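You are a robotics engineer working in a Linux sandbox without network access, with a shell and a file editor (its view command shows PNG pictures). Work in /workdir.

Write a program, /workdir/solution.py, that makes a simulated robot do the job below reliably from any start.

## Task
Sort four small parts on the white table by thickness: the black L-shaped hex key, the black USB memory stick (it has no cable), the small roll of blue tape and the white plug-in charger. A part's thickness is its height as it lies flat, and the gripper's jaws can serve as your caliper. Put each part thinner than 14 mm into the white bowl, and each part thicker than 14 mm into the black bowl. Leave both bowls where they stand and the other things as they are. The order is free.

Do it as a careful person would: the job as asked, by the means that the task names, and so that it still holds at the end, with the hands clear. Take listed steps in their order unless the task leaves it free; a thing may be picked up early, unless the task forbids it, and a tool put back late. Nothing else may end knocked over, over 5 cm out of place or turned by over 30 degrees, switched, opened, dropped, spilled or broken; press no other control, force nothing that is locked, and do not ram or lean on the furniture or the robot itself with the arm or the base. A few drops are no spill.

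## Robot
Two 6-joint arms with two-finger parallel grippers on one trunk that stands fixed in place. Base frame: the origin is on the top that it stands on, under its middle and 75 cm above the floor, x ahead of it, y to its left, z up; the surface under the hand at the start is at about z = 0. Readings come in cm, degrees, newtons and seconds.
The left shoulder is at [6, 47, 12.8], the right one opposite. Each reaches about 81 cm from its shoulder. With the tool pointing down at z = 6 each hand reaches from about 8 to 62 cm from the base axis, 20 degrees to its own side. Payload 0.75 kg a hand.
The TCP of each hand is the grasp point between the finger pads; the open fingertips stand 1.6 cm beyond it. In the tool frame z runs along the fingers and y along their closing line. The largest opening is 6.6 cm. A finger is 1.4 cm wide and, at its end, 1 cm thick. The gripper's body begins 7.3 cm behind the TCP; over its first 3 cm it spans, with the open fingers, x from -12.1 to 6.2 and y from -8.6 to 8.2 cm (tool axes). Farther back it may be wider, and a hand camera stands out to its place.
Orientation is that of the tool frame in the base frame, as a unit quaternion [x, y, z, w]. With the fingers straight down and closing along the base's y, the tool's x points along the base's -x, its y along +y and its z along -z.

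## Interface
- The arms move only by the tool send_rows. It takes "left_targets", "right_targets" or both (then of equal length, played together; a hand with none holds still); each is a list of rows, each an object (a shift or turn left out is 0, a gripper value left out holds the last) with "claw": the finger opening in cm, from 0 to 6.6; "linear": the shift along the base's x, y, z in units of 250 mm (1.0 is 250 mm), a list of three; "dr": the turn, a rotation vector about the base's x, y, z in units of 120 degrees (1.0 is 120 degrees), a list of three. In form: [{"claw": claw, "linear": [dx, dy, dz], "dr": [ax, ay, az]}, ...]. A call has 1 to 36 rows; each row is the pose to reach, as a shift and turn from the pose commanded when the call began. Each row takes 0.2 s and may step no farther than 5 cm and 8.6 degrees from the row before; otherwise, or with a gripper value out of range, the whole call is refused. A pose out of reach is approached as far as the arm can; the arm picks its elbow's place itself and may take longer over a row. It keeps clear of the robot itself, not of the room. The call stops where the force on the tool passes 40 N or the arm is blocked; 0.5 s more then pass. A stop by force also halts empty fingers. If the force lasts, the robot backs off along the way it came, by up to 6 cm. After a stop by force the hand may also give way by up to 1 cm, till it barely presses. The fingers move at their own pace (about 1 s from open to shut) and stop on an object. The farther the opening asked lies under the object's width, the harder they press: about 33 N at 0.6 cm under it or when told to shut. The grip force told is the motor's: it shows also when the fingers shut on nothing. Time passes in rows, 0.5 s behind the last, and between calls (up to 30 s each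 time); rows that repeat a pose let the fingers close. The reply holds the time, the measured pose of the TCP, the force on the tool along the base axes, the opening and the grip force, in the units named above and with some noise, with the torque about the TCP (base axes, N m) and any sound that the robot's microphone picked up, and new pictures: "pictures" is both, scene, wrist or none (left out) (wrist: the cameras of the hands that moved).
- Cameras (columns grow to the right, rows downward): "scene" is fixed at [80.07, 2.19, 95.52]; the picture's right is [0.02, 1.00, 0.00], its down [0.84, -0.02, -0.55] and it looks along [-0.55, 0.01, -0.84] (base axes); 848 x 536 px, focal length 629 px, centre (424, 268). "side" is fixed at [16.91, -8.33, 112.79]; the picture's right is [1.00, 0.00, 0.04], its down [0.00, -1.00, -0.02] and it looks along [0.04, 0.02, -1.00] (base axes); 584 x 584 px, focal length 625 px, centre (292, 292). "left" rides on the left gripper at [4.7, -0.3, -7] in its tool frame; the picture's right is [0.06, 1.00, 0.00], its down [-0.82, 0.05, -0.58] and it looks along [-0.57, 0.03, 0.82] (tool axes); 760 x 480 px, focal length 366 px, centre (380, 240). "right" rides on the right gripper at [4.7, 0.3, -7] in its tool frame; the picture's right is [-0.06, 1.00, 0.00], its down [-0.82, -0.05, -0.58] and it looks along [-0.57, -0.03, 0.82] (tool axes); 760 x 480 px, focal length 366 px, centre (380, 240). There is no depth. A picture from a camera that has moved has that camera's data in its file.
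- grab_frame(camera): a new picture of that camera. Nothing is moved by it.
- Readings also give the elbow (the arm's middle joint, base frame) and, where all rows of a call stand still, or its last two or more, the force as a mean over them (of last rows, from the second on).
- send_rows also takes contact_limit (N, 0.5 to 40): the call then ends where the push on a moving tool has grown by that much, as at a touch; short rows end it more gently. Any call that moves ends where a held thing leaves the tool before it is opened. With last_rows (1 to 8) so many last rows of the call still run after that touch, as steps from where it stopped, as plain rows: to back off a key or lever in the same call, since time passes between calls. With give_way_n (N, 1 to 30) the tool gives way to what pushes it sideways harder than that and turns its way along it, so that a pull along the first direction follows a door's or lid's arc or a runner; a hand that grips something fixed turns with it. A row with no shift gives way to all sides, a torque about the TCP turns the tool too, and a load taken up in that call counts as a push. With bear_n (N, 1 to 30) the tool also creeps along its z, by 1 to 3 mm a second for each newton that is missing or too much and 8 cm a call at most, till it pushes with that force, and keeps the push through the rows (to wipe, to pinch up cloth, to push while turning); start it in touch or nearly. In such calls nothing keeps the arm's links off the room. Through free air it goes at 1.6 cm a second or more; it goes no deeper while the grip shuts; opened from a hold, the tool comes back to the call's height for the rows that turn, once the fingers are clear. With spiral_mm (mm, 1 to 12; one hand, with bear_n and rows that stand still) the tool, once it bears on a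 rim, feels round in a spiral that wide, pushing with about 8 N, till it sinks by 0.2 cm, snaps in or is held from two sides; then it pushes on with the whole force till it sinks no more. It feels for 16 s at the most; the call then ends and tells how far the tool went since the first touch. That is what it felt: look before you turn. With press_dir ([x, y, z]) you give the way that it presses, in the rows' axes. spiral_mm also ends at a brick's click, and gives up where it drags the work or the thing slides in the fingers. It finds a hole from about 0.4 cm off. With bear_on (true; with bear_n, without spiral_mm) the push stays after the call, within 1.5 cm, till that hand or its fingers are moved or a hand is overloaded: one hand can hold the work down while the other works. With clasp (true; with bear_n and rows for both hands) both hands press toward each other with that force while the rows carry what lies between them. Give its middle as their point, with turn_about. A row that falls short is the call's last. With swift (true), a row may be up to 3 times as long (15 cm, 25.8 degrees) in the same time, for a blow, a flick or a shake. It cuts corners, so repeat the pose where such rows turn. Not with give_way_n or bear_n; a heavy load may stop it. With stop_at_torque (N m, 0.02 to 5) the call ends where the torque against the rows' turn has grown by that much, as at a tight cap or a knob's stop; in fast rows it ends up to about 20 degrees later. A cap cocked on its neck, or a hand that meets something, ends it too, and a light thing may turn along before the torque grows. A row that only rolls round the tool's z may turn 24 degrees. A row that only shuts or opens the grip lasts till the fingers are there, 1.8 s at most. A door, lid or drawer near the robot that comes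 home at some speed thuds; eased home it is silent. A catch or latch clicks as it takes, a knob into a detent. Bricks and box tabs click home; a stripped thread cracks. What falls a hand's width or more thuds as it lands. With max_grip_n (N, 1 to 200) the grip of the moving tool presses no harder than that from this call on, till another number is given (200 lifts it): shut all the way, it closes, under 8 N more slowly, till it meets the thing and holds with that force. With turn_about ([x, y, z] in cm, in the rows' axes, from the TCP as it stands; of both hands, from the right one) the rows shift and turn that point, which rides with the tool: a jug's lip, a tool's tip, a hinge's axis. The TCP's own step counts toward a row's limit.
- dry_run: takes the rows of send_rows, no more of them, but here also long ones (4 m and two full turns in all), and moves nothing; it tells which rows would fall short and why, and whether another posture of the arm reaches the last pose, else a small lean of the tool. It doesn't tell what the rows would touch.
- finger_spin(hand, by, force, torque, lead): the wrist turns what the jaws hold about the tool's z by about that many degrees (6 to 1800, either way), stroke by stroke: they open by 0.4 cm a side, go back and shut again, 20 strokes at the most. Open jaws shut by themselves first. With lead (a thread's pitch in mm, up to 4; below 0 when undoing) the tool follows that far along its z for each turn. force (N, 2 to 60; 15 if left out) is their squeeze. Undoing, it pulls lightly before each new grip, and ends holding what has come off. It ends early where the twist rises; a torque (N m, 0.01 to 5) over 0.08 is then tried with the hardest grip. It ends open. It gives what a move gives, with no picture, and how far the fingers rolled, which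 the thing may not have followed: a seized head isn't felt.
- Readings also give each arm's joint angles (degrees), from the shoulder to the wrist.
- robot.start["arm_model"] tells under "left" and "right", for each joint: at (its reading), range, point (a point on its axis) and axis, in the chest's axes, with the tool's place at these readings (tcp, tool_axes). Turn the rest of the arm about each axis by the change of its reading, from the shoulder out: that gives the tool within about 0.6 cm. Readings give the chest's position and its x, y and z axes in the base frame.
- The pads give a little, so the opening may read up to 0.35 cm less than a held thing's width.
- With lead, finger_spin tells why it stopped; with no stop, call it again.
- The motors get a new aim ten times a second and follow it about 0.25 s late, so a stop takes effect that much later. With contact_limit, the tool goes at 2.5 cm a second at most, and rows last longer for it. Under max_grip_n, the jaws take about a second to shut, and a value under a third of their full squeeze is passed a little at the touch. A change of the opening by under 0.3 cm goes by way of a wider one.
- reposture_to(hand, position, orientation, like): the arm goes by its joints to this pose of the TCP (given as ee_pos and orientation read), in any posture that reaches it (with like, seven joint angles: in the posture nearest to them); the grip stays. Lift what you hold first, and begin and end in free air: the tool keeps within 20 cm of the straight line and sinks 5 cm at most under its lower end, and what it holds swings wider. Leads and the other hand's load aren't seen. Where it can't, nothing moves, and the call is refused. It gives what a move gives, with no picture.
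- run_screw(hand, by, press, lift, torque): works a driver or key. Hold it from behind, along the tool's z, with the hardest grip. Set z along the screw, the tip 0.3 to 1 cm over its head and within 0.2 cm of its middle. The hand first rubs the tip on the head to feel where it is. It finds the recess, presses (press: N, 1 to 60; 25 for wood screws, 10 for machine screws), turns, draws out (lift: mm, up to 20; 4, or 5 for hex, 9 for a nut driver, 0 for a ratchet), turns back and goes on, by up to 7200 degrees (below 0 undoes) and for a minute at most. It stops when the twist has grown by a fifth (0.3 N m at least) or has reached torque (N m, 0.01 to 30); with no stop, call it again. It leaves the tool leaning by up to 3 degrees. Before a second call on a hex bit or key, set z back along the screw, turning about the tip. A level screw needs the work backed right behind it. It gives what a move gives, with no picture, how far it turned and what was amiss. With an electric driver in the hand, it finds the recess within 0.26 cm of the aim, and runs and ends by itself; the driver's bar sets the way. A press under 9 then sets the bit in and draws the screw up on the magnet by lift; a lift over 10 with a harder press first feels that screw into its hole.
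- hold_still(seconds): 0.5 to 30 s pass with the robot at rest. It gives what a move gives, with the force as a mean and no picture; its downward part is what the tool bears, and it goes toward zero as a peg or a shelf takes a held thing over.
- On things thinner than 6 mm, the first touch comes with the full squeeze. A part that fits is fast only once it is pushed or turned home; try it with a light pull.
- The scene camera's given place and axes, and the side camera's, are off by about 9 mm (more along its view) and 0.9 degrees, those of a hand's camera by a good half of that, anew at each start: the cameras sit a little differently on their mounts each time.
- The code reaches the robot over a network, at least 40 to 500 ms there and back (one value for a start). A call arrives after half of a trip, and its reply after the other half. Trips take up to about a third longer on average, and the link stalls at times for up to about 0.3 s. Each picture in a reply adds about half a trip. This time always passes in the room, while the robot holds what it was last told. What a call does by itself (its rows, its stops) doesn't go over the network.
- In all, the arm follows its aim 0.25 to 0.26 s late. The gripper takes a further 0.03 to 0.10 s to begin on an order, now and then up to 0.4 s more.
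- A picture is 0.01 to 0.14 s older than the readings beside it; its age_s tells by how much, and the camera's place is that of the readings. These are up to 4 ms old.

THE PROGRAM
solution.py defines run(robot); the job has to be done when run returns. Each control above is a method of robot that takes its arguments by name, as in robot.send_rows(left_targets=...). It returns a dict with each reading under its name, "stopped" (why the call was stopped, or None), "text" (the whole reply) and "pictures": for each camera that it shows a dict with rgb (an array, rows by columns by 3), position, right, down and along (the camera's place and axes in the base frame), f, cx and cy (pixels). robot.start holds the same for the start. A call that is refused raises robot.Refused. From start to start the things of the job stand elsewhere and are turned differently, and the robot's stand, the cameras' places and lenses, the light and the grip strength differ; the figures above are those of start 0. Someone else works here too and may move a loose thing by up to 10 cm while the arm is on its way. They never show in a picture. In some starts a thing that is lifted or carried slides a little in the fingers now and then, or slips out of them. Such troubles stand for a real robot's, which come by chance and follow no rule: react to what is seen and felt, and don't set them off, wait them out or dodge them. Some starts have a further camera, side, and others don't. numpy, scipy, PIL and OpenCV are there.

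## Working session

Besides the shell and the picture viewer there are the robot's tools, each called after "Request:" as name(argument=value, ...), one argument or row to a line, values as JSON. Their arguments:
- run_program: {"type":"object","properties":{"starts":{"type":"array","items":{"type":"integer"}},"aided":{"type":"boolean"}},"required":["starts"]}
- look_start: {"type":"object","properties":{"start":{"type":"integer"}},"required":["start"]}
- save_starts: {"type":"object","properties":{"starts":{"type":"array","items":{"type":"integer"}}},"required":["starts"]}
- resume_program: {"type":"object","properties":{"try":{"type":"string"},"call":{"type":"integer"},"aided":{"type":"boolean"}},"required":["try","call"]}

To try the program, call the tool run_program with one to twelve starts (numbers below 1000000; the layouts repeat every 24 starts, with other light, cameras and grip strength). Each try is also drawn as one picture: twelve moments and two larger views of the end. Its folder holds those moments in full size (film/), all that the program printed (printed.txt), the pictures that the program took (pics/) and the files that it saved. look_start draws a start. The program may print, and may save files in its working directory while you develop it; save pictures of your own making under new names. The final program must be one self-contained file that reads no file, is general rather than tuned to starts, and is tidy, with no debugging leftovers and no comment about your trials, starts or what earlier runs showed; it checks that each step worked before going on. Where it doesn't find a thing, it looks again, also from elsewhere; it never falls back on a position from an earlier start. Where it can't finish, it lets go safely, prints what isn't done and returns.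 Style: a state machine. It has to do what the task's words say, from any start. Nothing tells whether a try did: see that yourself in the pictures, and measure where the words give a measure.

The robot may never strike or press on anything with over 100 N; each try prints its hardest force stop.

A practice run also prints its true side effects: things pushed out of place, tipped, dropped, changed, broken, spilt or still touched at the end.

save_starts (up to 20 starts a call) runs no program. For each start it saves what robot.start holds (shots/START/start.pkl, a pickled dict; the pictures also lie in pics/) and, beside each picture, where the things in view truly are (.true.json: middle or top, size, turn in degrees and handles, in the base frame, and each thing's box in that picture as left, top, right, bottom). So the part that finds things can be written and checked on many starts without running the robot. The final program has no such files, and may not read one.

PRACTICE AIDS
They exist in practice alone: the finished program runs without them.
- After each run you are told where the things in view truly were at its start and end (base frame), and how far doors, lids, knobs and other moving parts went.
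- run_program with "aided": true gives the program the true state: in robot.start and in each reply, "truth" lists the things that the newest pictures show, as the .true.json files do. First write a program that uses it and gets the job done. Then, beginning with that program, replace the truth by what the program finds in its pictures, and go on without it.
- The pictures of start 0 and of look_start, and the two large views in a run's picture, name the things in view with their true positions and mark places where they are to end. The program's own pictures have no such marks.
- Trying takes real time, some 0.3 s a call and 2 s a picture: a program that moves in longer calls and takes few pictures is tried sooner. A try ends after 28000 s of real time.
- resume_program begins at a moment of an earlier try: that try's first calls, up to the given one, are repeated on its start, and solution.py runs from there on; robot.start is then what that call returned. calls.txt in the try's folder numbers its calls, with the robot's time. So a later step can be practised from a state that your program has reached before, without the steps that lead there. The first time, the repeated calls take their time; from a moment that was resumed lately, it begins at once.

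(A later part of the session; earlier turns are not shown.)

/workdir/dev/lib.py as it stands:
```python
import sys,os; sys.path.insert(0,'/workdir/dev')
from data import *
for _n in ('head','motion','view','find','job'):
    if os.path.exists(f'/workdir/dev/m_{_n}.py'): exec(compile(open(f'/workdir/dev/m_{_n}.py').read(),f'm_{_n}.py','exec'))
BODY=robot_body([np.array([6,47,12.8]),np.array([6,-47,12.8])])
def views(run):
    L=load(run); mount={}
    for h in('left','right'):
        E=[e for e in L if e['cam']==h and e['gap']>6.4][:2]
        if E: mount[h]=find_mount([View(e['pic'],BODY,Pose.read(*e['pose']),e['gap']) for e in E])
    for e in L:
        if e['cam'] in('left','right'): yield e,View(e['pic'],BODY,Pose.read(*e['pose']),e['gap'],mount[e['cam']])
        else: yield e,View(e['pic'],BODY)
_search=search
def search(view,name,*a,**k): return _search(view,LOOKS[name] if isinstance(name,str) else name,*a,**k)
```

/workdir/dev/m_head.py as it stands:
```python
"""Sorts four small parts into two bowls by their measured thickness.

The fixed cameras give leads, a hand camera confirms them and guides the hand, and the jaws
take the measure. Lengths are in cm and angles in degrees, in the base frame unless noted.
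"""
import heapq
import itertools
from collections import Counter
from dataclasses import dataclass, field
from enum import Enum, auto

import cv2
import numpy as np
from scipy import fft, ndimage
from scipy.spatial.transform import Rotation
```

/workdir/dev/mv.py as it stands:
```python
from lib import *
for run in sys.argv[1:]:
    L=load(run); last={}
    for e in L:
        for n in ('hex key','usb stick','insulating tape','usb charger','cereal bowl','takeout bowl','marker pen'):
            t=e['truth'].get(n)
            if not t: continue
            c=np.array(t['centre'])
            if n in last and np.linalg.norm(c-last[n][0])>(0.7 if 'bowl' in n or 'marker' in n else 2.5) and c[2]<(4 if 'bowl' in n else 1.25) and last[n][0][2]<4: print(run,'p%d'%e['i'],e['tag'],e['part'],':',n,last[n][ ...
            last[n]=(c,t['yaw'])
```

Request:
run_program(
  starts=[139,141,147,144],
  aided=true,
)

```text
start 139: the program ran to its end; ended at 1022 s after 634 calls; force stops 0; side effects: none; picture: runs/034_start139/film.png
truly, at the start (base frame, cm): usb stick middle [9.5, -11.1, 0.5], turned -9.0 degrees; cereal bowl middle [17.7, -22.2, 3.4], turned -94.0 degrees; usb charger middle [23.9, 18.4, 1.2], turned 163.0 degrees; takeout bowl middle [39.2, 10.0, 3.5], turned 83.0 degrees; insulating tape middle [10.6, 6.6, 1.0], turned -133.0 degrees; hex key middle [1.2, -16.9, 0.3], turned 163.0 degrees; onion middle [42.0, -20.0, 3.9], turned 10.0 degrees; banana middle [39.5, 24.2, 1.6]; marker pen middle [21.0, -38.0, 0.9], turned 0.0 degrees; paper cup middle [56.0, -18.0, 5.6], turned 0.0 degrees; chilli middle [35.9, 32.8, 0.9], turned 0.0 degrees; dinner plate middle [49.0, -40.0, 1.3], turned 0.0 degrees; raisin bagel middle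 [36.0, 44.3, 1.9]
truly, at the end (base frame, cm): usb stick middle [17.6, -22.6, 1.3], turned -114.0 degrees; cereal bowl middle [17.7, -22.2, 3.4], turned -94.0 degrees; usb charger middle [38.8, 10.5, 1.6], turned 135.0 degrees; takeout bowl middle [39.2, 10.0, 3.5], turned 83.0 degrees; insulating tape middle [39.5, 10.2, 3.8], turned -169.0 degrees; hex key middle [16.4, -22.2, 2.7], turned 75.0 degrees; raisin bagel middle [36.0, 44.3, 1.9]; potato middle [24.9, 55.9, 2.6], turned 70.0 degrees; marker pen middle [21.0, -38.0, 0.9], turned 0.0 degrees; chilli middle [35.9, 32.8, 0.9], turned 0.0 degrees; dinner plate middle [49.0, -40.0, 1.3], turned 0.0 degrees; banana middle [39.5, 24.2, 1.6]; wide usb plug middle [19.6, 68.8, 0.3], turned -140.0 degrees; onion middle [42.0, -20.0, 3.9], turned 10.0 degrees
harness put charger at [12.8 36.9] d 2.1 angle -144
charger: 23 mm thick, for the black bowl
harness put tape at [5.2 3.2] d 1.2 angle -32
straddle: doubtful reading of 1 mm for the tape
straddle: doubtful reading of 1 mm for the tape
harness skips USB stick
USB stick: 9 mm thick, for the white bowl
harness skips hex key
hex key: 5 mm thick, for the white bowl
tape: 19 mm thick, for the black bowl
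all four parts are sorted
cpu 124 pics 81

start 141: the program ran to its end; ended at 1228 s after 1264 calls; force stops 0; side effects: none; picture: runs/034_start141/film.png
truly, at the start (base frame, cm): usb stick middle [17.4, -20.7, 0.5], turned 53.0 degrees; cereal bowl middle [38.0, -32.2, 3.4], turned -83.0 degrees; usb charger middle [13.7, -0.4, 1.2], turned 85.0 degrees; takeout bowl middle [51.8, -5.1, 3.5], turned -143.0 degrees; insulating tape middle [9.0, -10.6, 1.0], turned 45.0 degrees; hex key middle [22.8, -35.7, 0.3], turned -179.0 degrees; potato middle [29.9, 45.9, 2.6], turned 70.0 degrees; raisin bagel middle [41.0, 34.3, 1.9]; marker pen middle [32.0, -53.6, 0.9], turned 0.0 degrees; wide usb plug middle [24.6, 58.8, 0.3], turned -140.0 degrees; chilli middle [40.9, 22.8, 0.9], turned 0.0 degrees; long usb cable middle [53.8, 67.0, 0.2]; onion middle [53.0, -35.6, 3.9], turned 10.0 degrees; cross screwdriver middle [31.0, 76.0, 1.5], turned 8.0 degrees; tape wad middle [64.5, 65.8, 0.4], turned -30.0 degrees; banana middle [44.5, 14.2, 1.6]
truly, at the end (base frame, cm): usb stick middle [38.4, -32.0, 1.3], turned 39.0 degrees; cereal bowl middle [37.9, -32.2, 3.4], turned -83.0 degrees; usb charger middle [6.3, 1.3, 1.2], turned 75.0 degrees; takeout bowl middle [50.9, -4.6, 3.5], turned -145.0 degrees; insulating tape middle [50.5, -3.5, 1.4], turned -12.0 degrees; hex key middle [37.5, -30.4, 3.1], turned -154.0 degrees; potato middle [29.9, 45.9, 2.6], turned 70.0 degrees; marker pen middle [32.0, -53.6, 0.9], turned 0.0 degrees; wide usb plug middle [24.6, 58.8, 0.3], turned -140.0 degrees; raisin bagel middle [41.0, 34.3, 1.9]; onion middle [53.0, -35.6, 3.9], turned 10.0 degrees; chilli middle [40.9, 22.8, 0.9], turned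 0.0 degrees; cross screwdriver middle [31.0, 76.0, 1.5], turned 8.0 degrees; long usb cable middle [53.8, 67.0, 0.2]; dinner plate middle [60.0, -55.6, 1.3], turned 0.0 degrees; banana middle [44.5, 14.2, 1.6]
harness a move ended early: out of reach
harness put charger at [ 6.  -1.1] d 1.2 angle 96
approach: no grasp of the charger is in reach
approach: no grasp of the charger is in reach
approach: no grasp of the charger is in reach
harness put tape at [ 3.5 -5.2] d 1.3 angle 56
straddle: doubtful reading of 1 mm for the tape
tape: 19 mm thick, for the black bowl
harness put USB stick at [ 10.  -36.2] d 1.5 angle -16
USB stick: 7 mm thick, for the white bowl
harness skips hex key
hex key: 5 mm thick, for the white bowl
approach: no grasp of the charger is in reach
approach: no grasp of the charger is in reach
approach: no grasp of the charger is in reach
approach: no grasp of the charger is in reach
not done: charger
cpu 143 pics 69

start 147: the program ran to its end; ended at 1220 s after 1081 calls; force stops 0; side effects: black bowl was pushed out of place; picture: runs/034_start147/film.png
truly, at the start (base frame, cm): usb stick middle [12.4, -19.0, 0.5], turned 71.0 degrees; cereal bowl middle [34.2, -29.0, 3.4], turned 59.0 degrees; usb charger middle [13.3, 5.2, 1.2], turned 19.0 degrees; takeout bowl middle [43.0, 7.8, 3.5], turned 14.0 degrees; insulating tape middle [24.2, 0.1, 1.0], turned -118.0 degrees; hex key middle [13.6, -27.7, 0.3], turned -150.0 degrees; potato middle [29.9, 55.9, 2.6], turned 70.0 degrees; marker pen middle [32.0, -41.6, 0.9], turned 0.0 degrees; raisin bagel middle [41.0, 44.3, 1.9]; chilli middle [40.9, 32.8, 0.9], turned 0.0 degrees; wide usb plug middle [24.6, 68.8, 0.3], turned -140.0 degrees; onion middle [53.0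, -23.6, 3.9], turned 10.0 degrees; banana middle [44.5, 24.2, 1.6]; dinner plate middle [60.0, -43.6, 1.3], turned 0.0 degrees
truly, at the end (base frame, cm): usb stick middle [3.6, -5.2, 0.5], turned 70.0 degrees; cereal bowl middle [34.2, -29.0, 3.4], turned 59.0 degrees; usb charger middle [37.6, 6.8, 1.6], turned -55.0 degrees; takeout bowl middle [36.4, 7.4, 3.5], turned 6.0 degrees; insulating tape middle [36.6, 7.4, 3.8], turned -104.0 degrees; hex key middle [34.3, -28.7, 3.6], turned -147.0 degrees; potato middle [29.9, 55.9, 2.6], turned 70.0 degrees; marker pen middle [32.0, -41.6, 0.9], turned 0.0 degrees; raisin bagel middle [41.0, 44.3, 1.9]; chilli middle [40.9, 32.8, 0.9], turned 0.0 degrees; wide usb plug middle [24.6, 68.8, 0.3], turned -140.0 degrees; banana middle [44.5, 24.2, 1.6]; dinner plate middle [60.0, -43.6, 1.3], turned 0.0 degrees; onion middle [53.0, -23.6, 3.9], turned 10.0 degrees
harness put charger at [6.5 2.4] d 2.0 angle 2
charger: 23 mm thick, for the black bowl
harness skips tape
tape: 18 mm thick, for the black bowl
harness put USB stick at [ 3.4 -4.9] d 1.1 angle 128
approach: no grasp of the USB stick is in reach
approach: no grasp of the USB stick is in reach
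approach: no grasp of the USB stick is in reach
harness put hex key at [  9.5 -36.3] d 1.3 angle 139
seize: the jaws stopped at 0 mm on the hex key
hex key: 4 mm thick, for the white bowl
approach: no grasp of the USB stick is in reach
approach: no grasp of the USB stick is in reach
approach: no grasp of the USB stick is in reach
approach: no grasp of the USB stick is in reach
not done: USB stick
cpu 139 pics 88

start 144: the program ran to its end; ended at 987 s after 664 calls; force stops 0; side effects: none; picture: runs/034_start144/film.png
truly, at the start (base frame, cm): usb stick middle [12.7, -24.9, 0.5], turned -52.0 degrees; cereal bowl middle [32.3, -24.8, 3.4], turned -9.0 degrees; usb charger middle [22.4, -5.9, 1.2], turned -150.0 degrees; takeout bowl middle [46.2, -4.1, 3.5], turned 100.0 degrees; insulating tape middle [5.9, -12.7, 1.0], turned -40.0 degrees; hex key middle [17.6, -36.8, 0.3], turned -45.0 degrees; potato middle [29.9, 45.9, 2.6], turned 70.0 degrees; wide usb plug middle [24.6, 58.8, 0.3], turned -140.0 degrees; raisin bagel middle [41.0, 34.3, 1.9]; onion middle [46.7, -30.0, 3.9], turned 10.0 degrees; marker pen middle [25.7, -48.0, 0.9], turned 0.0 degrees; chilli middle [40.9, 22.8, 0.9], turned 0.0 degrees; cross screwdriver middle [31.0, 76.0, 1.5], turned 8.0 degrees; paper cup middle [60.7, -28.0, 5.6], turned 0.0 degrees; long usb cable middle [53.8, 67.0, 0.2]
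truly, at the end (base frame, cm): usb stick middle [31.7, -24.6, 1.3], turned -130.0 degrees; cereal bowl middle [32.3, -24.8, 3.4], turned -9.0 degrees; usb charger middle [45.4, -4.4, 1.6], turned -130.0 degrees; takeout bowl middle [46.2, -4.1, 3.5], turned 100.0 degrees; insulating tape middle [44.8, -3.7, 3.8], turned -46.0 degrees; hex key middle [32.8, -26.3, 3.3], turned 44.0 degrees; potato middle [29.9, 45.9, 2.6], turned 70.0 degrees; marker pen middle [25.7, -48.0, 0.9], turned 0.0 degrees; wide usb plug middle [24.6, 58.8, 0.3], turned -140.0 degrees; raisin bagel middle [41.0, 34.3, 1.9]; onion middle [46.7, -30.0, 3.9], turned 10.0 degrees; dinner plate middle [53.7, -50.0, 1.3], turned 0.0 degrees; chilli middle [40.9, 22.8, 0.9], turned 0.0 degrees; cross screwdriver middle [31.0, 76.0, 1.5], turned 8.0 degrees; long usb cable middle [53.8, 67.0, 0.2]; paper cup middle [60.7, -28.0, 5.6], turned 0.0 degrees
harness put charger at [ 5.8 -1.2] d 1.0 angle 40
charger: 23 mm thick, for the black bowl
harness put tape at [ 2.1 -5.3] d 0.8 angle 68
tape: 19 mm thick, for the black bowl
approach: the tape is no longer in sight
carry: the black bowl was not found
harness put USB stick at [  8.8 -34.7] d 2.6 angle 48
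USB stick: 9 mm thick, for the white bowl
harness skips hex key
hex key: 4 mm thick, for the white bowl
all four parts are sorted
cpu 106 pics 93
```

```bash
cd /workdir; export OMP_NUM_THREADS=1; python3 dev/mv.py 034_start147 034_start141 | grep bowl; grep -v '^      #' runs/034_start144/trace.txt | grep -B22 -A8 'was not found' | cut -c1-130; grep -n -i 'SOUND\|stopped' runs/034_start147/trace.txt | cut -c1-200
```

```text
034_start147 p6 find charger : takeout bowl [43.   7.8] 14 -> [34.   7.6] 13
034_start147 p13 survey charger : takeout bowl [34.   7.6] 13 -> [36.4  7.4] 6
034_start141 p33 confirm tape : takeout bowl [51.8 -5.1] -143 -> [50.9 -4.6] -145
  SETBACK the tape is no longer in sight
RECOVER tape #300 t468
CHOOSE tape #302 t472
FIND tape #302 t472
    p39 wrist tape: [L0 1.00 s0.53 e[-1.0, 1.1]] [L1 0.42 s0.53 e[-2.2, 1.8]]
    p40 wrist tape: [L0 1.00 s1.00 e[-0.9, 0.8]] [L1 0.17 s1.00 e[-0.4, -0.1]]
    p40 wrist white bowl: 
APPROACH tape #308 t477
    p41 track blue: [1.00 s1.00 d[0.2, 0.0]]
    p42 track blue: [1.00 s0.75 d[0.0, -0.1]]
    grasp right pt[2.4, 0.0] roll14 tilt(0, 0) gap3.6 cost0.1
STRADDLE tape #313 t483
SEIZE tape #330 t504
CARRY tape #332 t508
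    p43 wrist black bowl: 
    p44 wrist black bowl: [L0 1.00 s0.27 e[-0.3, 0.6]]
    p45 wrist black bowl: 
    p47 fixed black bowl: [L0 0.96 s1.00 e[-0.4, 0.1]] [L0 0.68 s0.85 e[-32.2, -38.9]]
    p47 fixed black bowl: [L0 0.84 s1.00 e[-0.1, 0.2]] [L0 0.76 s1.00 e[-0.6, -1.5]]
    p48 wrist black bowl: [L0 0.57 s0.12 e[-0.4, 1.0]]
    p49 wrist black bowl: 
    p50 wrist black bowl: 
  SETBACK the black bowl was not found
RECOVER tape #355 t542
CARRY tape #357 t545
    p51 wrist black bowl: [L0 0.66 s0.15 e[0.0, 0.9]]
    p52 wrist black bowl: 
    p53 wrist black bowl: [L0 0.95 s0.21 e[-0.5, 1.0]] [L0 0.85 s0.19 e[-1.6, 1.4]]
    p54 wrist black bowl: [L0 0.66 s0.15 e[0.0, 0.5]]
    p56 fixed black bowl: [L0 0.98 s1.00 e[-0.4, 0.1]] [L0 0.69 s1.00 e[1.8, -0.6]]
    p56 fixed black bowl: [L0 0.82 s1.00 e[-0.1, 0.2]] [L0 0.80 s1.00 e[0.2, -1.1]]
653:  SETBACK the jaws stopped at 0 mm on the hex key
```

```bash
cd /workdir; ls; ls dev; wc -l dev/m_*.py; cat dev/build.sh
```

```text
dev
pics
runs
shots
solution.py
start0
an_dry.py
an_dry2.py
an_dry3.py
an_dry4.py
base.py
build.sh
ch.py
collect.py
data.py
dbg_edge.py
ed.py
ev_bare.py
ev_bare2.py
ev_bb.py
ev_bowl.py
ev_fixed.py
ev_gain.py
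ev_loaded.py
ev_t.py
ev_white.py
ev_wrist.py
exp1.py
fp.py
geo.py
inb.py
lib.py
m0.jpg
m1.jpg
m2.jpg
m3.jpg
m_find.py
m_head.py
m_job.py
m_motion.py
m_view.py
mont.py
mont2.py
moves.py
mv.py
old_find3.py
old_find4.py
old_job1.py
old_job2.py
old_job3.py
old_job4.py
old_view3.py
old_view4.py
ov.py
res.py
sat.py
show.py
slide.py
sub.py
tab.py
tab2.py
tips.py
tips2.py
wb.py
wrap.py
x_both.py
x_drag.py
x_drop.py
x_dry.py
x_dry2.py
x_dry3.py
x_lift.py
x_rim.py
x_set.py
x_tight.py
  303 dev/m_find.py
   15 dev/m_head.py
  691 dev/m_job.py
  319 dev/m_motion.py
  131 dev/m_view.py
 1459 total
#!/bin/bash
cd /workdir
cat dev/m_head.py dev/m_motion.py dev/m_view.py dev/m_find.py dev/m_job.py > solution.py
if [ "$1" != final ]; then cat dev/wrap.py >> solution.py; echo "DROP_SIDE=${DROP_SIDE:-False}" >> solution.py; [ -n "$1" ] && cat "$1" >> solution.py; fi
python3 -c "import solution" && rm -rf __pycache__
```

```bash
cd /workdir/dev; cat m_job.py
```

```text
# --------------------------------------------------------------------------------------
# Planning and looking
# --------------------------------------------------------------------------------------

PARTS = ("charger", "tape", "USB stick", "hex key")
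LIMIT = 1.4                         # thinner parts go into the white bowl, thicker into the black
TABLE = ((29, -4), (35, 54))        # the middle and the half sizes of the area within reach
CRUISE, HIGH = 16.0, 29.0           # the TCP's height on the way, and for a wide view
HOVER = 2.6                         # the fingertips over a part, for the last look
MARGIN, AMPLE = 2.2, 3.0            # the room round the hand that will just do, and that surely does
FARTHEST = 72.0                     # from a shoulder to a bowl that its hand can still serve
MIDDLE = (22, 0)                    # where both arms work with ease
PLAY = 2.3                          # how much wider than a part the jaws open
LEANS = (0, 12, -12, 24, -24, 35, -35)
TILTS = list(itertools.product(LEANS, (0, 9, -9, 18, -18)))     # along and across the jaws
DRAG_COST = 7.0                     # a grasp has to be this poor before dragging is the better choice


@dataclass
class Bowl:
    rim: float
    height: float
    floor: float
    inner_foot: float

    def outside(self, place):
        return Post(place, self.rim - 2.5, self.rim, self.height)

    def wall(self, place):
        return Post(place, self.inner_foot, self.rim - 0.4, self.height, hollow=True)


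BOWLS = {"white bowl": Bowl(7.5, 6.8, 1.1, 3.6), "black bowl": Bowl(8.55, 7.0, 0.7, 5.0)}


def bowl_for(thickness):
    return "white bowl" if thickness < LIMIT else "black bowl"


@dataclass
class Grasp:
    """One way to take a part, wherever it lies."""
    arm: Arm
    grip: Grip
    turn: float
    tilt: tuple
    gap: float

    @property
    def drags(self):
        return self.grip.width == 0

    @property
    def rise(self):
        """How high the upper fingertip meets the part when the lower one has touched the table."""
        return (self.gap + self.grip.width) / 2 * np.sin(np.radians(abs(self.tilt[1])))

    def depth(self, sighting):
        """How high above the part's foot the fingertips work."""
        return sighting.look.height if self.drags else 0.0

    def pose(self, sighting, height):
        """The hand on its way to the grip, with its fingertips at this height."""
        yaw = sighting.yaw + self.grip.across + self.turn
        pose = Pose(np.zeros(3), yaw, np.array(self.tilt, float) @ spin(yaw))
        low = min(height, self.depth(sighting) + SHEER)
        return pose.shifted(np.r_[sighting.point(self.grip.point), low] - pose.point(TIPS)).backed(height - low)


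class Cell:
    """The robot at its table: what is known to stand where, and how to get about and look."""

    def __init__(self, robot):
        self.robot = robot
        self.arms = [Arm(robot, "left"), Arm(robot, "right")]
        self.arm = self.arms[0]     # the arm at work; the other one is parked
        shoulders = [arm.shoulder for arm in self.arms]
        self.body, self.keep_out = robot_body(shoulders), keep_out(shoulders)
        self.looks = dict(LOOKS)    # how each thing may look by now
        self.known = {}             # each thing's latest sighting
        self.load = None            # the held part's outline (tool frame)
        self.view = None            # the latest view from a hand
        self.tried = []             # the poses of the looks that have not yet settled where a thing is
        self.fixed_views = []

    @property
    def bowls(self):
        """The known bowls as obstacles."""
        return [bowl.outside(self.known[name].place) for name, bowl in BOWLS.items() if name in self.known]

    @property
    def cruise(self):
        """The height at which the hand clears the bowls, even if its load should swing down."""
        return CRUISE if self.load is None else max(CRUISE, 10 + np.linalg.norm(self.load - TIPS, axis=1).max())

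    def bowls_near(self, place, reach):
        return [name for name in BOWLS if name in self.known and apart(self.known[name].place, place) < reach]

    def is_wedged(self, sighting):
        """Whether the part lies so near the robot's body or a bowl that it could catch there when lifted."""
        return min(distance(level(sighting.outline[:, :2], z), self.body + self.bowls).min() for z in (0, 6.5)) < 1.3

    def blindness(self, pose, points):
        """The share of the points that the body, or a bowl beside them, hides from the hand camera."""
        bowls = [bowl for bowl in self.bowls if apart(bowl.centre, points.mean(axis=0)) > 3.5]
        return hidden(pose.point(LENS), points[distance(points, bowls) > -0.5], self.body + bowls).sum() / len(points)

    def room(self, poses, gap):
        """For each pose, the room between the hand and the robot's own body."""
        return clearance(poses, hand_points(gap), self.keep_out)

    def tightness(self, poses, gap):
        return np.maximum(0, MARGIN - self.room(poses, gap))

    def crowding(self, poses, gap):
        """What it costs that the hand comes close to the body or to a bowl in any of these poses."""
        to_bowls = clearance(poses, hand_points(gap), self.bowls).min()
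        return 4 * self.tightness(poses, gap).max() + 3 * max(0, 1.6 - to_bowls) + 8 * max(0, 0.6 - to_bowls)

    def route(self, arm, goal, shun=None):
        """Waypoints up, across and down to the goal, round the mast and not over the bowl to shun."""
        def via(x, y):
            roll, z = (arm.roll(up) + arm.roll(over)) / 2, (up.place[2] + over.place[2]) / 2
            return arm.eased(Pose([x, y, z], arm.heading(np.array([x, y])) + roll))

        def trouble(poses):
            strain = sum(max(0, arm.stretch(pose) - REACH - 1) for pose in poses)
            crossing = sum(max(0, BOWLS[shun].rim + 5 - apart(pose.place, self.known[shun].place))
                           for pose in poses) if shun in self.known else 0
            return 10 * (self.tightness(poses, MAX_GAP).sum() + strain) + 2 * crossing

        def cost(waypoints):
            poses = arm.path(waypoints)
            return trouble(poses) + len(poses)

        up, over = (arm.eased(pose.at_least(self.cruise)) for pose in (arm.aim, goal))
        routes = [[up, over]]
        if trouble(arm.path(routes[0])) > trouble([up, over]) + 1:
            routes += [[up, via(x, y), over] for x in (14, 21, 28, 36, 44) for y in range(-36, 37, 9)]
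        return min(routes, key=cost) + [goal]

    def in_reach(self, arm, goal, gap):
        """The robot judges by the present opening, so where the room is tight that is set first."""
        self.use(arm)
        if self.load is None and self.room([goal], MAX_GAP)[0] < AMPLE and abs(arm.gap - gap) > 0.3:
            arm.set_gap(gap)
        return arm.can_reach(self.route(arm, goal), gap)

    def travel(self, goal, gap=None, shun=None):
        """Goes to the goal; the fingers move only once the hand is up."""
        arm = self.arm
        if apart(arm.aim.place, goal.place) < 5 and abs(wrap(goal.yaw - arm.aim.yaw)) < 25:
            arm.move(goal, gap=gap, step=2.5)
            return
        up, *across = self.route(arm, goal, shun)
        if up.place[2] > arm.aim.place[2] + 1:
            arm.move(up, step=3.0)
        arm.move(*across, gap=gap, step=4.0 if self.load is None else 3.0)

    def park(self):
        self.travel(Pose([30, self.arm.shoulder[1], 28], 0), gap=MAX_GAP)

    def use(self, arm):
        if arm is not self.arm:
            self.park()
            self.arm = arm

    def picture(self, camera):
        return self.robot.grab_frame(camera=camera)["pictures"][camera]

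    def look(self):
        arm = self.arm
        self.view = View(self.picture(arm.name), self.body, arm.pose, arm.gap, arm.mount, self.bowls)
        if self.load is not None:
            self.view.cover(arm.pose.point(self.load))
        return self.view

    def calibrate(self):
        """Parks both arms and finds out where their cameras truly sit."""
        for self.arm in self.arms:
            views = [View(self.robot.start["pictures"][self.arm.name], self.body, self.arm.pose, self.arm.gap)]
            self.park()
            self.arm.mount = find_mount(views + [self.look()])

    def overlook(self):
        """Takes new pictures with the fixed cameras, with an empty hand out of their way."""
        if self.load is None:
            self.park()
        self.fixed_views = [View(self.picture(camera), self.body, bowls=self.bowls)
                            for camera in ("scene", "side") if camera in self.robot.start["pictures"]]

    def leads(self, name, least=0.45):
        """Where the fixed cameras suggest that the thing is, the likeliest place first."""
        def support(lead):
            return lead.rating / 10 + sum(
                max((other.rating ** 2 for other in sightings if apart(other.place, lead.place) < 5), default=0)
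                for sightings in found)

        found = [search(view, self.looks[name], *TABLE) for view in self.fixed_views]
        leads = []
        for lead in sorted(itertools.chain(*found), key=support, reverse=True):
            if lead.rating > least and all(apart(lead.place, other.place) > 5 for other in leads):
                leads.append(lead)
        return leads

    def arm_cost(self, arm, bowl):
        """How ill the arm suits work that ends at this bowl."""
        distance = apart(arm.shoulder, self.known[bowl].place) if bowl in self.known else 0
        return 0.15 * max(0, distance - 52) + 12 * (distance > FARTHEST) + 0.5 * (arm is not self.arm)

    def look_at(self, place, height, bowl, shun=None):
        """Brings a hand camera over the place, in a pose not yet tried, and takes a picture there."""
        aside = 0 if self.load is None else (0, 6, -6)[len(self.tried) % 3]     # to see past the load
        options = []
        for arm, roll, back in itertools.product(self.arms if self.load is None else [self.arm],
                                                 (0, 45, -45, 90, -90, 135, -135), (0.25 * height, 0)):
            yaw = arm.heading(place) + roll
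            pose = arm.eased(Pose(np.r_[place + [-back, aside] @ spin(yaw), max(height, self.cruise)], yaw))
            blind = self.blindness(pose, level(place + circle(3, 12), 1))
            repeats = sum(np.linalg.norm(pose.place - other.place) < 5 and abs(wrap(yaw - other.yaw)) < 30
                          for other in self.tried)
            cost = (3 * self.tightness([pose], MAX_GAP)[0] + 5 * blind + np.linalg.norm(pose.lean) / 10
                    + abs(roll) / 90 + (back == 0) + 1.2 * repeats + self.arm_cost(arm, bowl))
            if arm.stretch(pose) <= REACH:
                options.append((cost, arm, pose))
        for _, arm, pose in sorted(options, key=lambda option: option[0])[:6]:
            if self.in_reach(arm, pose, MAX_GAP):
                self.tried.append(pose)
                self.travel(pose, MAX_GAP if self.load is None else None, shun)
                return self.look()
        return None

    def spot(self, name, place, height, bowl, shun=None, lenient=False):
        """Looks for the thing round the place; what is not seen plainly gets a second, closer look."""
        for second in (False, True):
            view = self.look_at(place, height, bowl, shun)
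            if view is None:
                return False
            found = search(view, self.looks[name], place, np.full(2, 11 if lenient else height))
            if self.load is not None:
                found += search(view, FAINT_LOOKS.get(name, []), self.known[name].place, (3, 3))
            best = max(found, key=lambda sighting: sighting.merit - 0.01 * apart(sighting.place, place), default=None)
            if best is None or best.score < 0.62:
                return False
            centred = height == CRUISE and apart(best.place, place) < (7 if self.load is None else 3.5)
            if centred and (best.plain or lenient and second):
                self.known[name], self.tried = best, []
                return True
            place, height = best.place, CRUISE
        return False

    def places_to_search(self, name):
        """Where to look, from what height, and whether a faint likeness will do.

        First where the thing was last and at fresh leads. An empty hand then goes on under the bowls'
        rims, which hide it from the fixed cameras, again where it was, and at last all over the table.
        """
        last = [self.known[name].place] if name in self.known else []
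        for place in last:
            yield place, CRUISE, False
            yield place, HIGH, False
        self.overlook()
        for lead in self.leads(name)[:4]:
            yield lead.place, CRUISE, False
        if self.load is not None:
            return
        rims = [spot for bowl in self.bowls if name in PARTS for spot in bowl.centre + circle(bowl.top + 1, 6)]
        for place in sorted(last + rims, key=lambda spot: apart(spot, (last + [MIDDLE])[0])):
            yield place, CRUISE, True
        for y, x in itertools.product((-34, -14, 8, 30), (14, 32, 50)):
            yield np.array([x, y], float), HIGH, False

    def find(self, name, bowl, shun=None):
        """Finds the thing with a hand camera; bowl is where the hand has to go afterwards."""
        for place, height, lenient in self.places_to_search(name):
            if self.spot(name, place, height, bowl, shun, lenient):
                return
        if name in PARTS:
            self.known.pop(name, None)
        raise Setback(f"the {name} was not found")

    def note_bowls(self, part):
        """Places the bowls round the part anew by the latest view, as far as that shows them."""
        for name in self.bowls_near(self.known[part].place, 26):
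            for bowl in search(self.view, LOOKS[name], self.known[name].place, (10, 10), 3)[:1]:
                if bowl.score > 0.85 and bowl.seen > 0.45:
                    self.known[name] = bowl

    def follow(self, part, reach):
        """Looks at the part again from where the hand is; tells whether it lies within reach of its place."""
        view, last = self.look(), self.known[part]
        near = track(view, last, reach)
        if near.score < 0.93 or not near.plain:
            for found in search(view, self.looks[part], last.place, (13, 13))[:1]:
                if found.plain and found.score > near.score + 0.05:
                    self.known[part] = found
                    self.note_bowls(part)
                    return False
        if near.score < min(0.62, 0.8 * last.score) * np.clip(near.seen / view.enough, 0.5, 1):
            raise Setback(f"the {part} is no longer in sight")
        self.known[part] = near
        for name in self.bowls_near(near.place, 18):        # the camera's error shifts them alike
            self.known[name].place = self.known[name].place + near.place - last.place
< truncated lines 306-356 >
...s = [Grasp(arm, grip, turn, (lean, 0), PLAY) for arm, grip, turn, lean
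                 in itertools.product(self.arms, presses, range(0, 360, 30), LEANS)]
        for _, grasp in heapq.merge(*(itertools.islice(self.ranked(grasps, sighting, bowl, failed), 25)
                                      for grasps in (holds, drags)), key=lambda option: option[0]):
            lowest = grasp.pose(sighting, grasp.depth(sighting) - 0.6)
            if self.in_reach(grasp.arm, lowest, grasp.gap):
                return grasp
        raise Setback(f"no grasp of the {part} is in reach")

    def space(self, part, spot):
        """How well the spot suits the part: clear of all else and of the table's back edge, and easy to reach."""
        others = [apart(spot, sighting.place) - sighting.look.radius
                  for name, sighting in self.known.items() if name != part]
        to_body = distance(np.r_[spot, 1.0], self.keep_out)
        return min(others + [to_body - 2, spot[0], 8.0]) - 0.1 * apart(spot, MIDDLE)

    def way_out(self, part):
        """The shift that draws the part into the open, with the hand clear of the bowls on its way."""
        def merit(shift):
            poses = [self.arm.pose.shifted([*share * shift, 0]) for share in (0.3, 0.6, 1)]
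            swept = level(np.concatenate([outline + share * shift for share in (0.6, 1)]), 0)
            return self.space(part, place + shift) - self.crowding(poses, self.arm.gap) - 4 * self.view.clutter(swept)

        place, outline = self.known[part].place, self.known[part].outline[:, :2]
        return max(circle(6.5, 18), key=merit)

    def plan_release(self, name, pile):
        """The pose that holds the load low in the bowl, over what lies there; None if out of reach."""
        arm, bowl, centre = self.arm, BOWLS[name], self.known[name].place
        heading, wall, hand = arm.heading(centre), [bowl.wall(centre)], hand_points(arm.gap + 2)
        for lean in range(0, 43, 6):
            pose = Pose(np.zeros(3), heading, lean * unit(heading))
            load = pose.point(self.load)
            middle = (load.min(axis=0) + load.max(axis=0))[:2] / 2
            pose = pose.shifted(np.r_[centre - middle, bowl.floor + pile + 0.5 - load[:, 2].min()])
            while clearance([pose], hand, wall)[0] < 1.4 or clearance([pose], self.load, wall)[0] < 0.8:
                pose = pose.raised(0.4)
            if arm.stretch(pose) < REACH - 1 and arm.can_reach([pose], arm.gap + 2):
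                return pose
        return None


# --------------------------------------------------------------------------------------
# The state machine
# --------------------------------------------------------------------------------------

MAX_ATTEMPTS = 7


class State(Enum):
    SURVEY = auto()
    CHOOSE = auto()
    FIND = auto()
    APPROACH = auto()
    DRAG = auto()
    FEEL_TOP = auto()
    STRADDLE = auto()
    SEIZE = auto()
    CARRY = auto()
    RELEASE = auto()
    SET_DOWN = auto()
    CONFIRM = auto()
    RECOVER = auto()
    INSPECT = auto()
    FINISH = auto()
    END = auto()


class Sorter:
    """Each state is the method of its name: it does one step, checks it and returns the next state."""

    def __init__(self, robot):
        self.cell = Cell(robot)
        self.part = None
        self.grasp = None
        self.top = None                 # the fingertips' height on the part's top
        self.readings = {part: [] for part in PARTS}
        self.thickness = {}
        self.failed = {part: [] for part in PARTS}      # grasps that did not work out where it lies
        self.attempts = Counter()
        self.done = set()
        self.areas = Counter()          # how much of each colour each bowl has shown
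        self.inspections = 0

    def run(self):
        state = State.SURVEY
        while state is not State.END:
            try:
                state = getattr(self, state.name.lower())()
            except Setback as setback:
                print(f"{state.name.lower()}: {setback}")
                self.attempts[state] += 1
                stuck = state in (State.SURVEY, State.RECOVER, State.INSPECT) and self.attempts[state] > 3
                state = State.FINISH if stuck else State.SURVEY if state is State.SURVEY else State.RECOVER

    @property
    def arm(self):
        return self.cell.arm

    @property
    def sighting(self):
        return self.cell.known[self.part]

    @property
    def bowl(self):
        """The part's bowl; until it is measured, the one that its looks suggest."""
        return bowl_for(self.thickness.get(self.part, LOOKS[self.part][0].height))

    @property
    def wrong_bowl(self):
        return next(name for name in BOWLS if name != self.bowl)

    def holding(self):
        return self.cell.load is not None and self.arm.gap > min(0.4 * self.grasp.grip.width, 0.6)

    def check_hold(self):
        if not self.holding():
            raise Setback(f"the {self.part} slipped out")

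    def over_part(self, height):
        return self.grasp.pose(self.sighting, self.sighting.look.height + height)

    def on_top(self):
        return self.grasp.pose(self.sighting, 0).raised(self.sighting.look.height)

    def withdraw(self):
        """Backs out along the fingers, then rises to the cruising height."""
        out = self.arm.eased(self.arm.aim.backed(9 - self.arm.aim.place[2]))
        self.arm.move(out, self.arm.eased(out.at_least(CRUISE)), step=2.0)

    def note_thickness(self, reading):
        """Takes a clear reading that fits the picture, or one that an upright hand repeats; else a setback."""
        clear = abs(reading - LIMIT) > 0.25 and abs(reading - self.sighting.look.height) < 0.45
        upright = np.hypot(*self.grasp.tilt) < 16
        repeats = upright and any(abs(reading - earlier) < 0.15 for earlier in self.readings[self.part])
        self.readings[self.part].append(reading)
        if reading < 0.2 or not (clear or repeats):
            raise Setback(f"doubtful reading of {10 * reading:.0f} mm for the {self.part}")
        self.thickness[self.part] = reading
        print(f"{self.part}: {10 * reading:.0f} mm thick, for the {self.bowl}")

    def survey(self):
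        cell = self.cell
        if not cell.fixed_views:
            cell.calibrate()
        cell.overlook()
        for name in LOOKS.keys() - cell.known.keys():
            for lead in cell.leads(name)[:1]:
                cell.known[name] = lead
        for name in BOWLS:
            cell.find(name, name)
        return State.CHOOSE

    def choose(self):
        left = [part for part in PARTS if part not in self.done and self.attempts[part] < MAX_ATTEMPTS]
        if not left:
            return State.INSPECT
        self.part, self.grasp = min(left, key=lambda part: self.attempts[part] // 3), None
        return State.FIND

    def find(self):
        self.attempts[self.part] += 1
        self.cell.find(self.part, self.bowl)
        self.cell.note_bowls(self.part)
        return State.APPROACH

    def approach(self):
        """Comes down over the part in two stages, and begins anew if it turns out to lie elsewhere."""
        cell, self.top = self.cell, None
        for _ in range(4):
            self.grasp = cell.plan_grasp(self.part, self.bowl, self.failed[self.part])
            cell.travel(*cell.vantage(self.over_part(7.0), self.grasp.gap))
            planned = cell.grasp_cost(self.grasp, self.sighting)
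            if not cell.follow(self.part, 3.0) or cell.grasp_cost(self.grasp, self.sighting) > planned + 2.5:
                continue
            self.arm.move(self.arm.eased(self.over_part(6.5)), self.over_part(HOVER), gap=self.grasp.gap, step=1.2)
            if cell.follow(self.part, 1.5):
                if self.grasp.drags:
                    return State.DRAG
                slim = self.grasp.grip.width < 1
                return State.STRADDLE if slim or self.part in self.thickness else State.FEEL_TOP
            self.arm.move(self.arm.eased(self.arm.aim.backed(4.5)))
        raise Setback(f"the {self.part} does not stay in one place")

    def drag(self):
        """Draws a part that the open jaws cannot get at into the open, under the shut fingertips."""
        arm = self.arm
        shift = self.cell.way_out(self.part)
        behind = 0.14 * (self.sighting.look.height < 0.5)        # a shaft is raked from behind
        arm.set_gap(0)
        arm.touch(self.on_top().shifted([*-behind * shift, 0]))
        arm.wipe(shift)
        self.withdraw()
        self.cell.known[self.part] = Sighting(self.sighting.look, self.sighting.place + shift, 0)
        self.failed[self.part].clear()
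        return State.CHOOSE

    def feel_top(self):
        """The first half of a depth measure: the shut jaws rest on the part's top."""
        self.arm.set_gap(0)
        self.top = self.arm.touch(self.on_top())
        self.arm.move(self.arm.eased(self.over_part(6.5)), step=1.5)
        self.arm.move(self.over_part(HOVER), gap=self.grasp.gap, step=1.0)
        if self.cell.follow(self.part, 1.5):
            return State.STRADDLE
        raise Setback(f"the {self.part} has moved")

    def straddle(self):
        """The second half: the open jaws go down round the part and rest on the table."""
        table = self.arm.touch(self.over_part(-self.sighting.look.height))
        if self.top is not None:
            self.note_thickness(self.top - table)
        return State.SEIZE

    def seize(self):
        """Shuts the jaws; the hex key's shaft is as high as it is wide, so they read its thickness."""
        arm, width = self.arm, self.grasp.grip.width
        arm.set_gap(0)
        slack = 0.7 if len(self.cell.looks[self.part]) == len(LOOKS[self.part]) else 1.6     # it may have tumbled
        if not max(0.15, width - slack) < arm.gap < width + slack:
            raise Setback(f"the jaws stopped at {10 * arm.gap:.0f} mm on the {self.part}")
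        if self.part not in self.thickness:
            self.note_thickness(arm.gap)
        outline = self.sighting.outline
        corners = np.r_[outline, level(outline[:, :2], arm.pose.tip_height(arm.gap))]
        self.cell.load = (corners - arm.pose.place) @ arm.pose.axes
        if self.cell.is_wedged(self.sighting):
            arm.move(arm.aim.raised(0.4), arm.aim.shifted([*self.cell.way_out(self.part), 1.0]), step=0.8)
        arm.move(arm.aim.raised(3.5), step=1.0)
        self.check_hold()
        return State.CARRY

    def carry(self):
        if apart(self.arm.shoulder, self.cell.known[self.bowl].place) > FARTHEST + 3:
            return State.SET_DOWN
        self.cell.find(self.bowl, self.bowl, shun=self.wrong_bowl)
        self.check_hold()
        return State.RELEASE

    def release(self):
        arm = self.arm
        pile = sum(self.thickness[part] for part in self.done if bowl_for(self.thickness[part]) == self.bowl)
        pose = self.cell.plan_release(self.bowl, pile)
        if pose is None:
            return State.SET_DOWN
        arm.move(arm.eased(pose.at_least(self.cell.cruise - 1.5)), step=2.0)
        arm.move(pose.raised(1.5), step=1.5)
        arm.nudge(pose)
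        self.check_hold()
        self.let_go()
        return State.CONFIRM

    def let_go(self):
        arm = self.arm
        self.cell.load = None
        self.cell.looks[self.part] = LOOKS[self.part] + TUMBLED_LOOKS.get(self.part, [])
        self.cell.known[self.part] = Sighting(self.sighting.look, arm.pose.place[:2], 0)
        arm.set_gap(max(arm.gap, self.grasp.grip.width) + 1.9)
        arm.move(arm.eased(arm.aim.at_least(CRUISE)), step=2.0)

    def set_down(self):
        """Lays the part on a free spot that both arms reach; the empty hand can then place the bowls anew."""
        cell, arm = self.cell, self.arm
        spots = itertools.product((16, 20, 24, 28), range(-12, 13, 4))
        for spot in sorted(spots, key=lambda spot: -cell.space(self.part, spot)):
            yaw = arm.heading(np.array(spot))
            pose = Pose([*spot, 0], yaw, np.array(self.grasp.tilt, float) @ spin(yaw))
            pose = pose.raised(-pose.point(cell.load)[:, 2].min())
            if cell.crowding([pose], arm.gap + 2) == 0 and cell.in_reach(arm, pose, arm.gap):
                cell.travel(pose.backed(3.0), shun=self.wrong_bowl)
                arm.touch(pose)
                self.let_go()
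                return State.SURVEY
        raise Setback(f"no free spot for the {self.part} is in reach")

    def confirm(self):
        """The part is in its bowl if that shows more of the part's colour than it did before."""
        cell, channel = self.cell, self.sighting.look.channel
        cell.find(self.bowl, self.bowl)
        area = area_in_bowl(cell.view, cell.known[self.bowl], channel)
        if area > self.areas[self.bowl, channel] + 2.0:
            self.areas[self.bowl, channel] = area
            self.done.add(self.part)
        else:
            print(f"the {self.part} does not show in the {self.bowl}")
        return State.CHOOSE

    def recover(self):
        """Gets the hand clear after a setback, and finds out what became of a carried part."""
        cell, arm = self.cell, self.arm
        if cell.load is not None:
            arm.set_gap(0)
        if self.holding():
            self.attempts["load"] += 1
            arm.move(arm.eased(arm.aim.at_least(cell.cruise)), step=2.0)
            if self.attempts["load"] > 2 * MAX_ATTEMPTS:
                return State.FINISH
            return State.CARRY if self.attempts["load"] % 3 else State.SET_DOWN
        if cell.load is not None:
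            near_bowl = self.bowl in cell.bowls_near(arm.pose.place, 18)
            self.let_go()
            return State.CONFIRM if near_bowl else State.CHOOSE
        if self.grasp and arm.aim.place[2] < CRUISE - 1:
            self.failed[self.part].append(self.grasp)
            if arm.gap > 0.1:
                arm.set_gap(max(arm.gap, self.grasp.gap))
            self.withdraw()
        return State.CHOOSE

    def inspect(self):
        """Makes sure that no part that counts as sorted still lies on the table."""
        cell = self.cell
        self.inspections += 1
        cell.overlook()
        for part in sorted(self.done):
            bowl = bowl_for(self.thickness[part])
            for lead in cell.leads(part, least=0.85)[:2]:
                if distance(lead.outline, cell.body).min() > 1.5 and cell.spot(part, lead.place, CRUISE, bowl):
                    self.done.remove(part)
                    return State.CHOOSE if self.inspections < 3 else State.FINISH
        return State.FINISH

    def finish(self):
        try:
            if self.holding():
                self.set_down()
            self.cell.park()
        except Setback as setback:
            print(f"finish: {setback}")
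        left = [part for part in PARTS if part not in self.done]
        print("not done: " + ", ".join(left) if left else "all four parts are sorted")
        return State.END


def run(robot):
    Sorter(robot).run()
```

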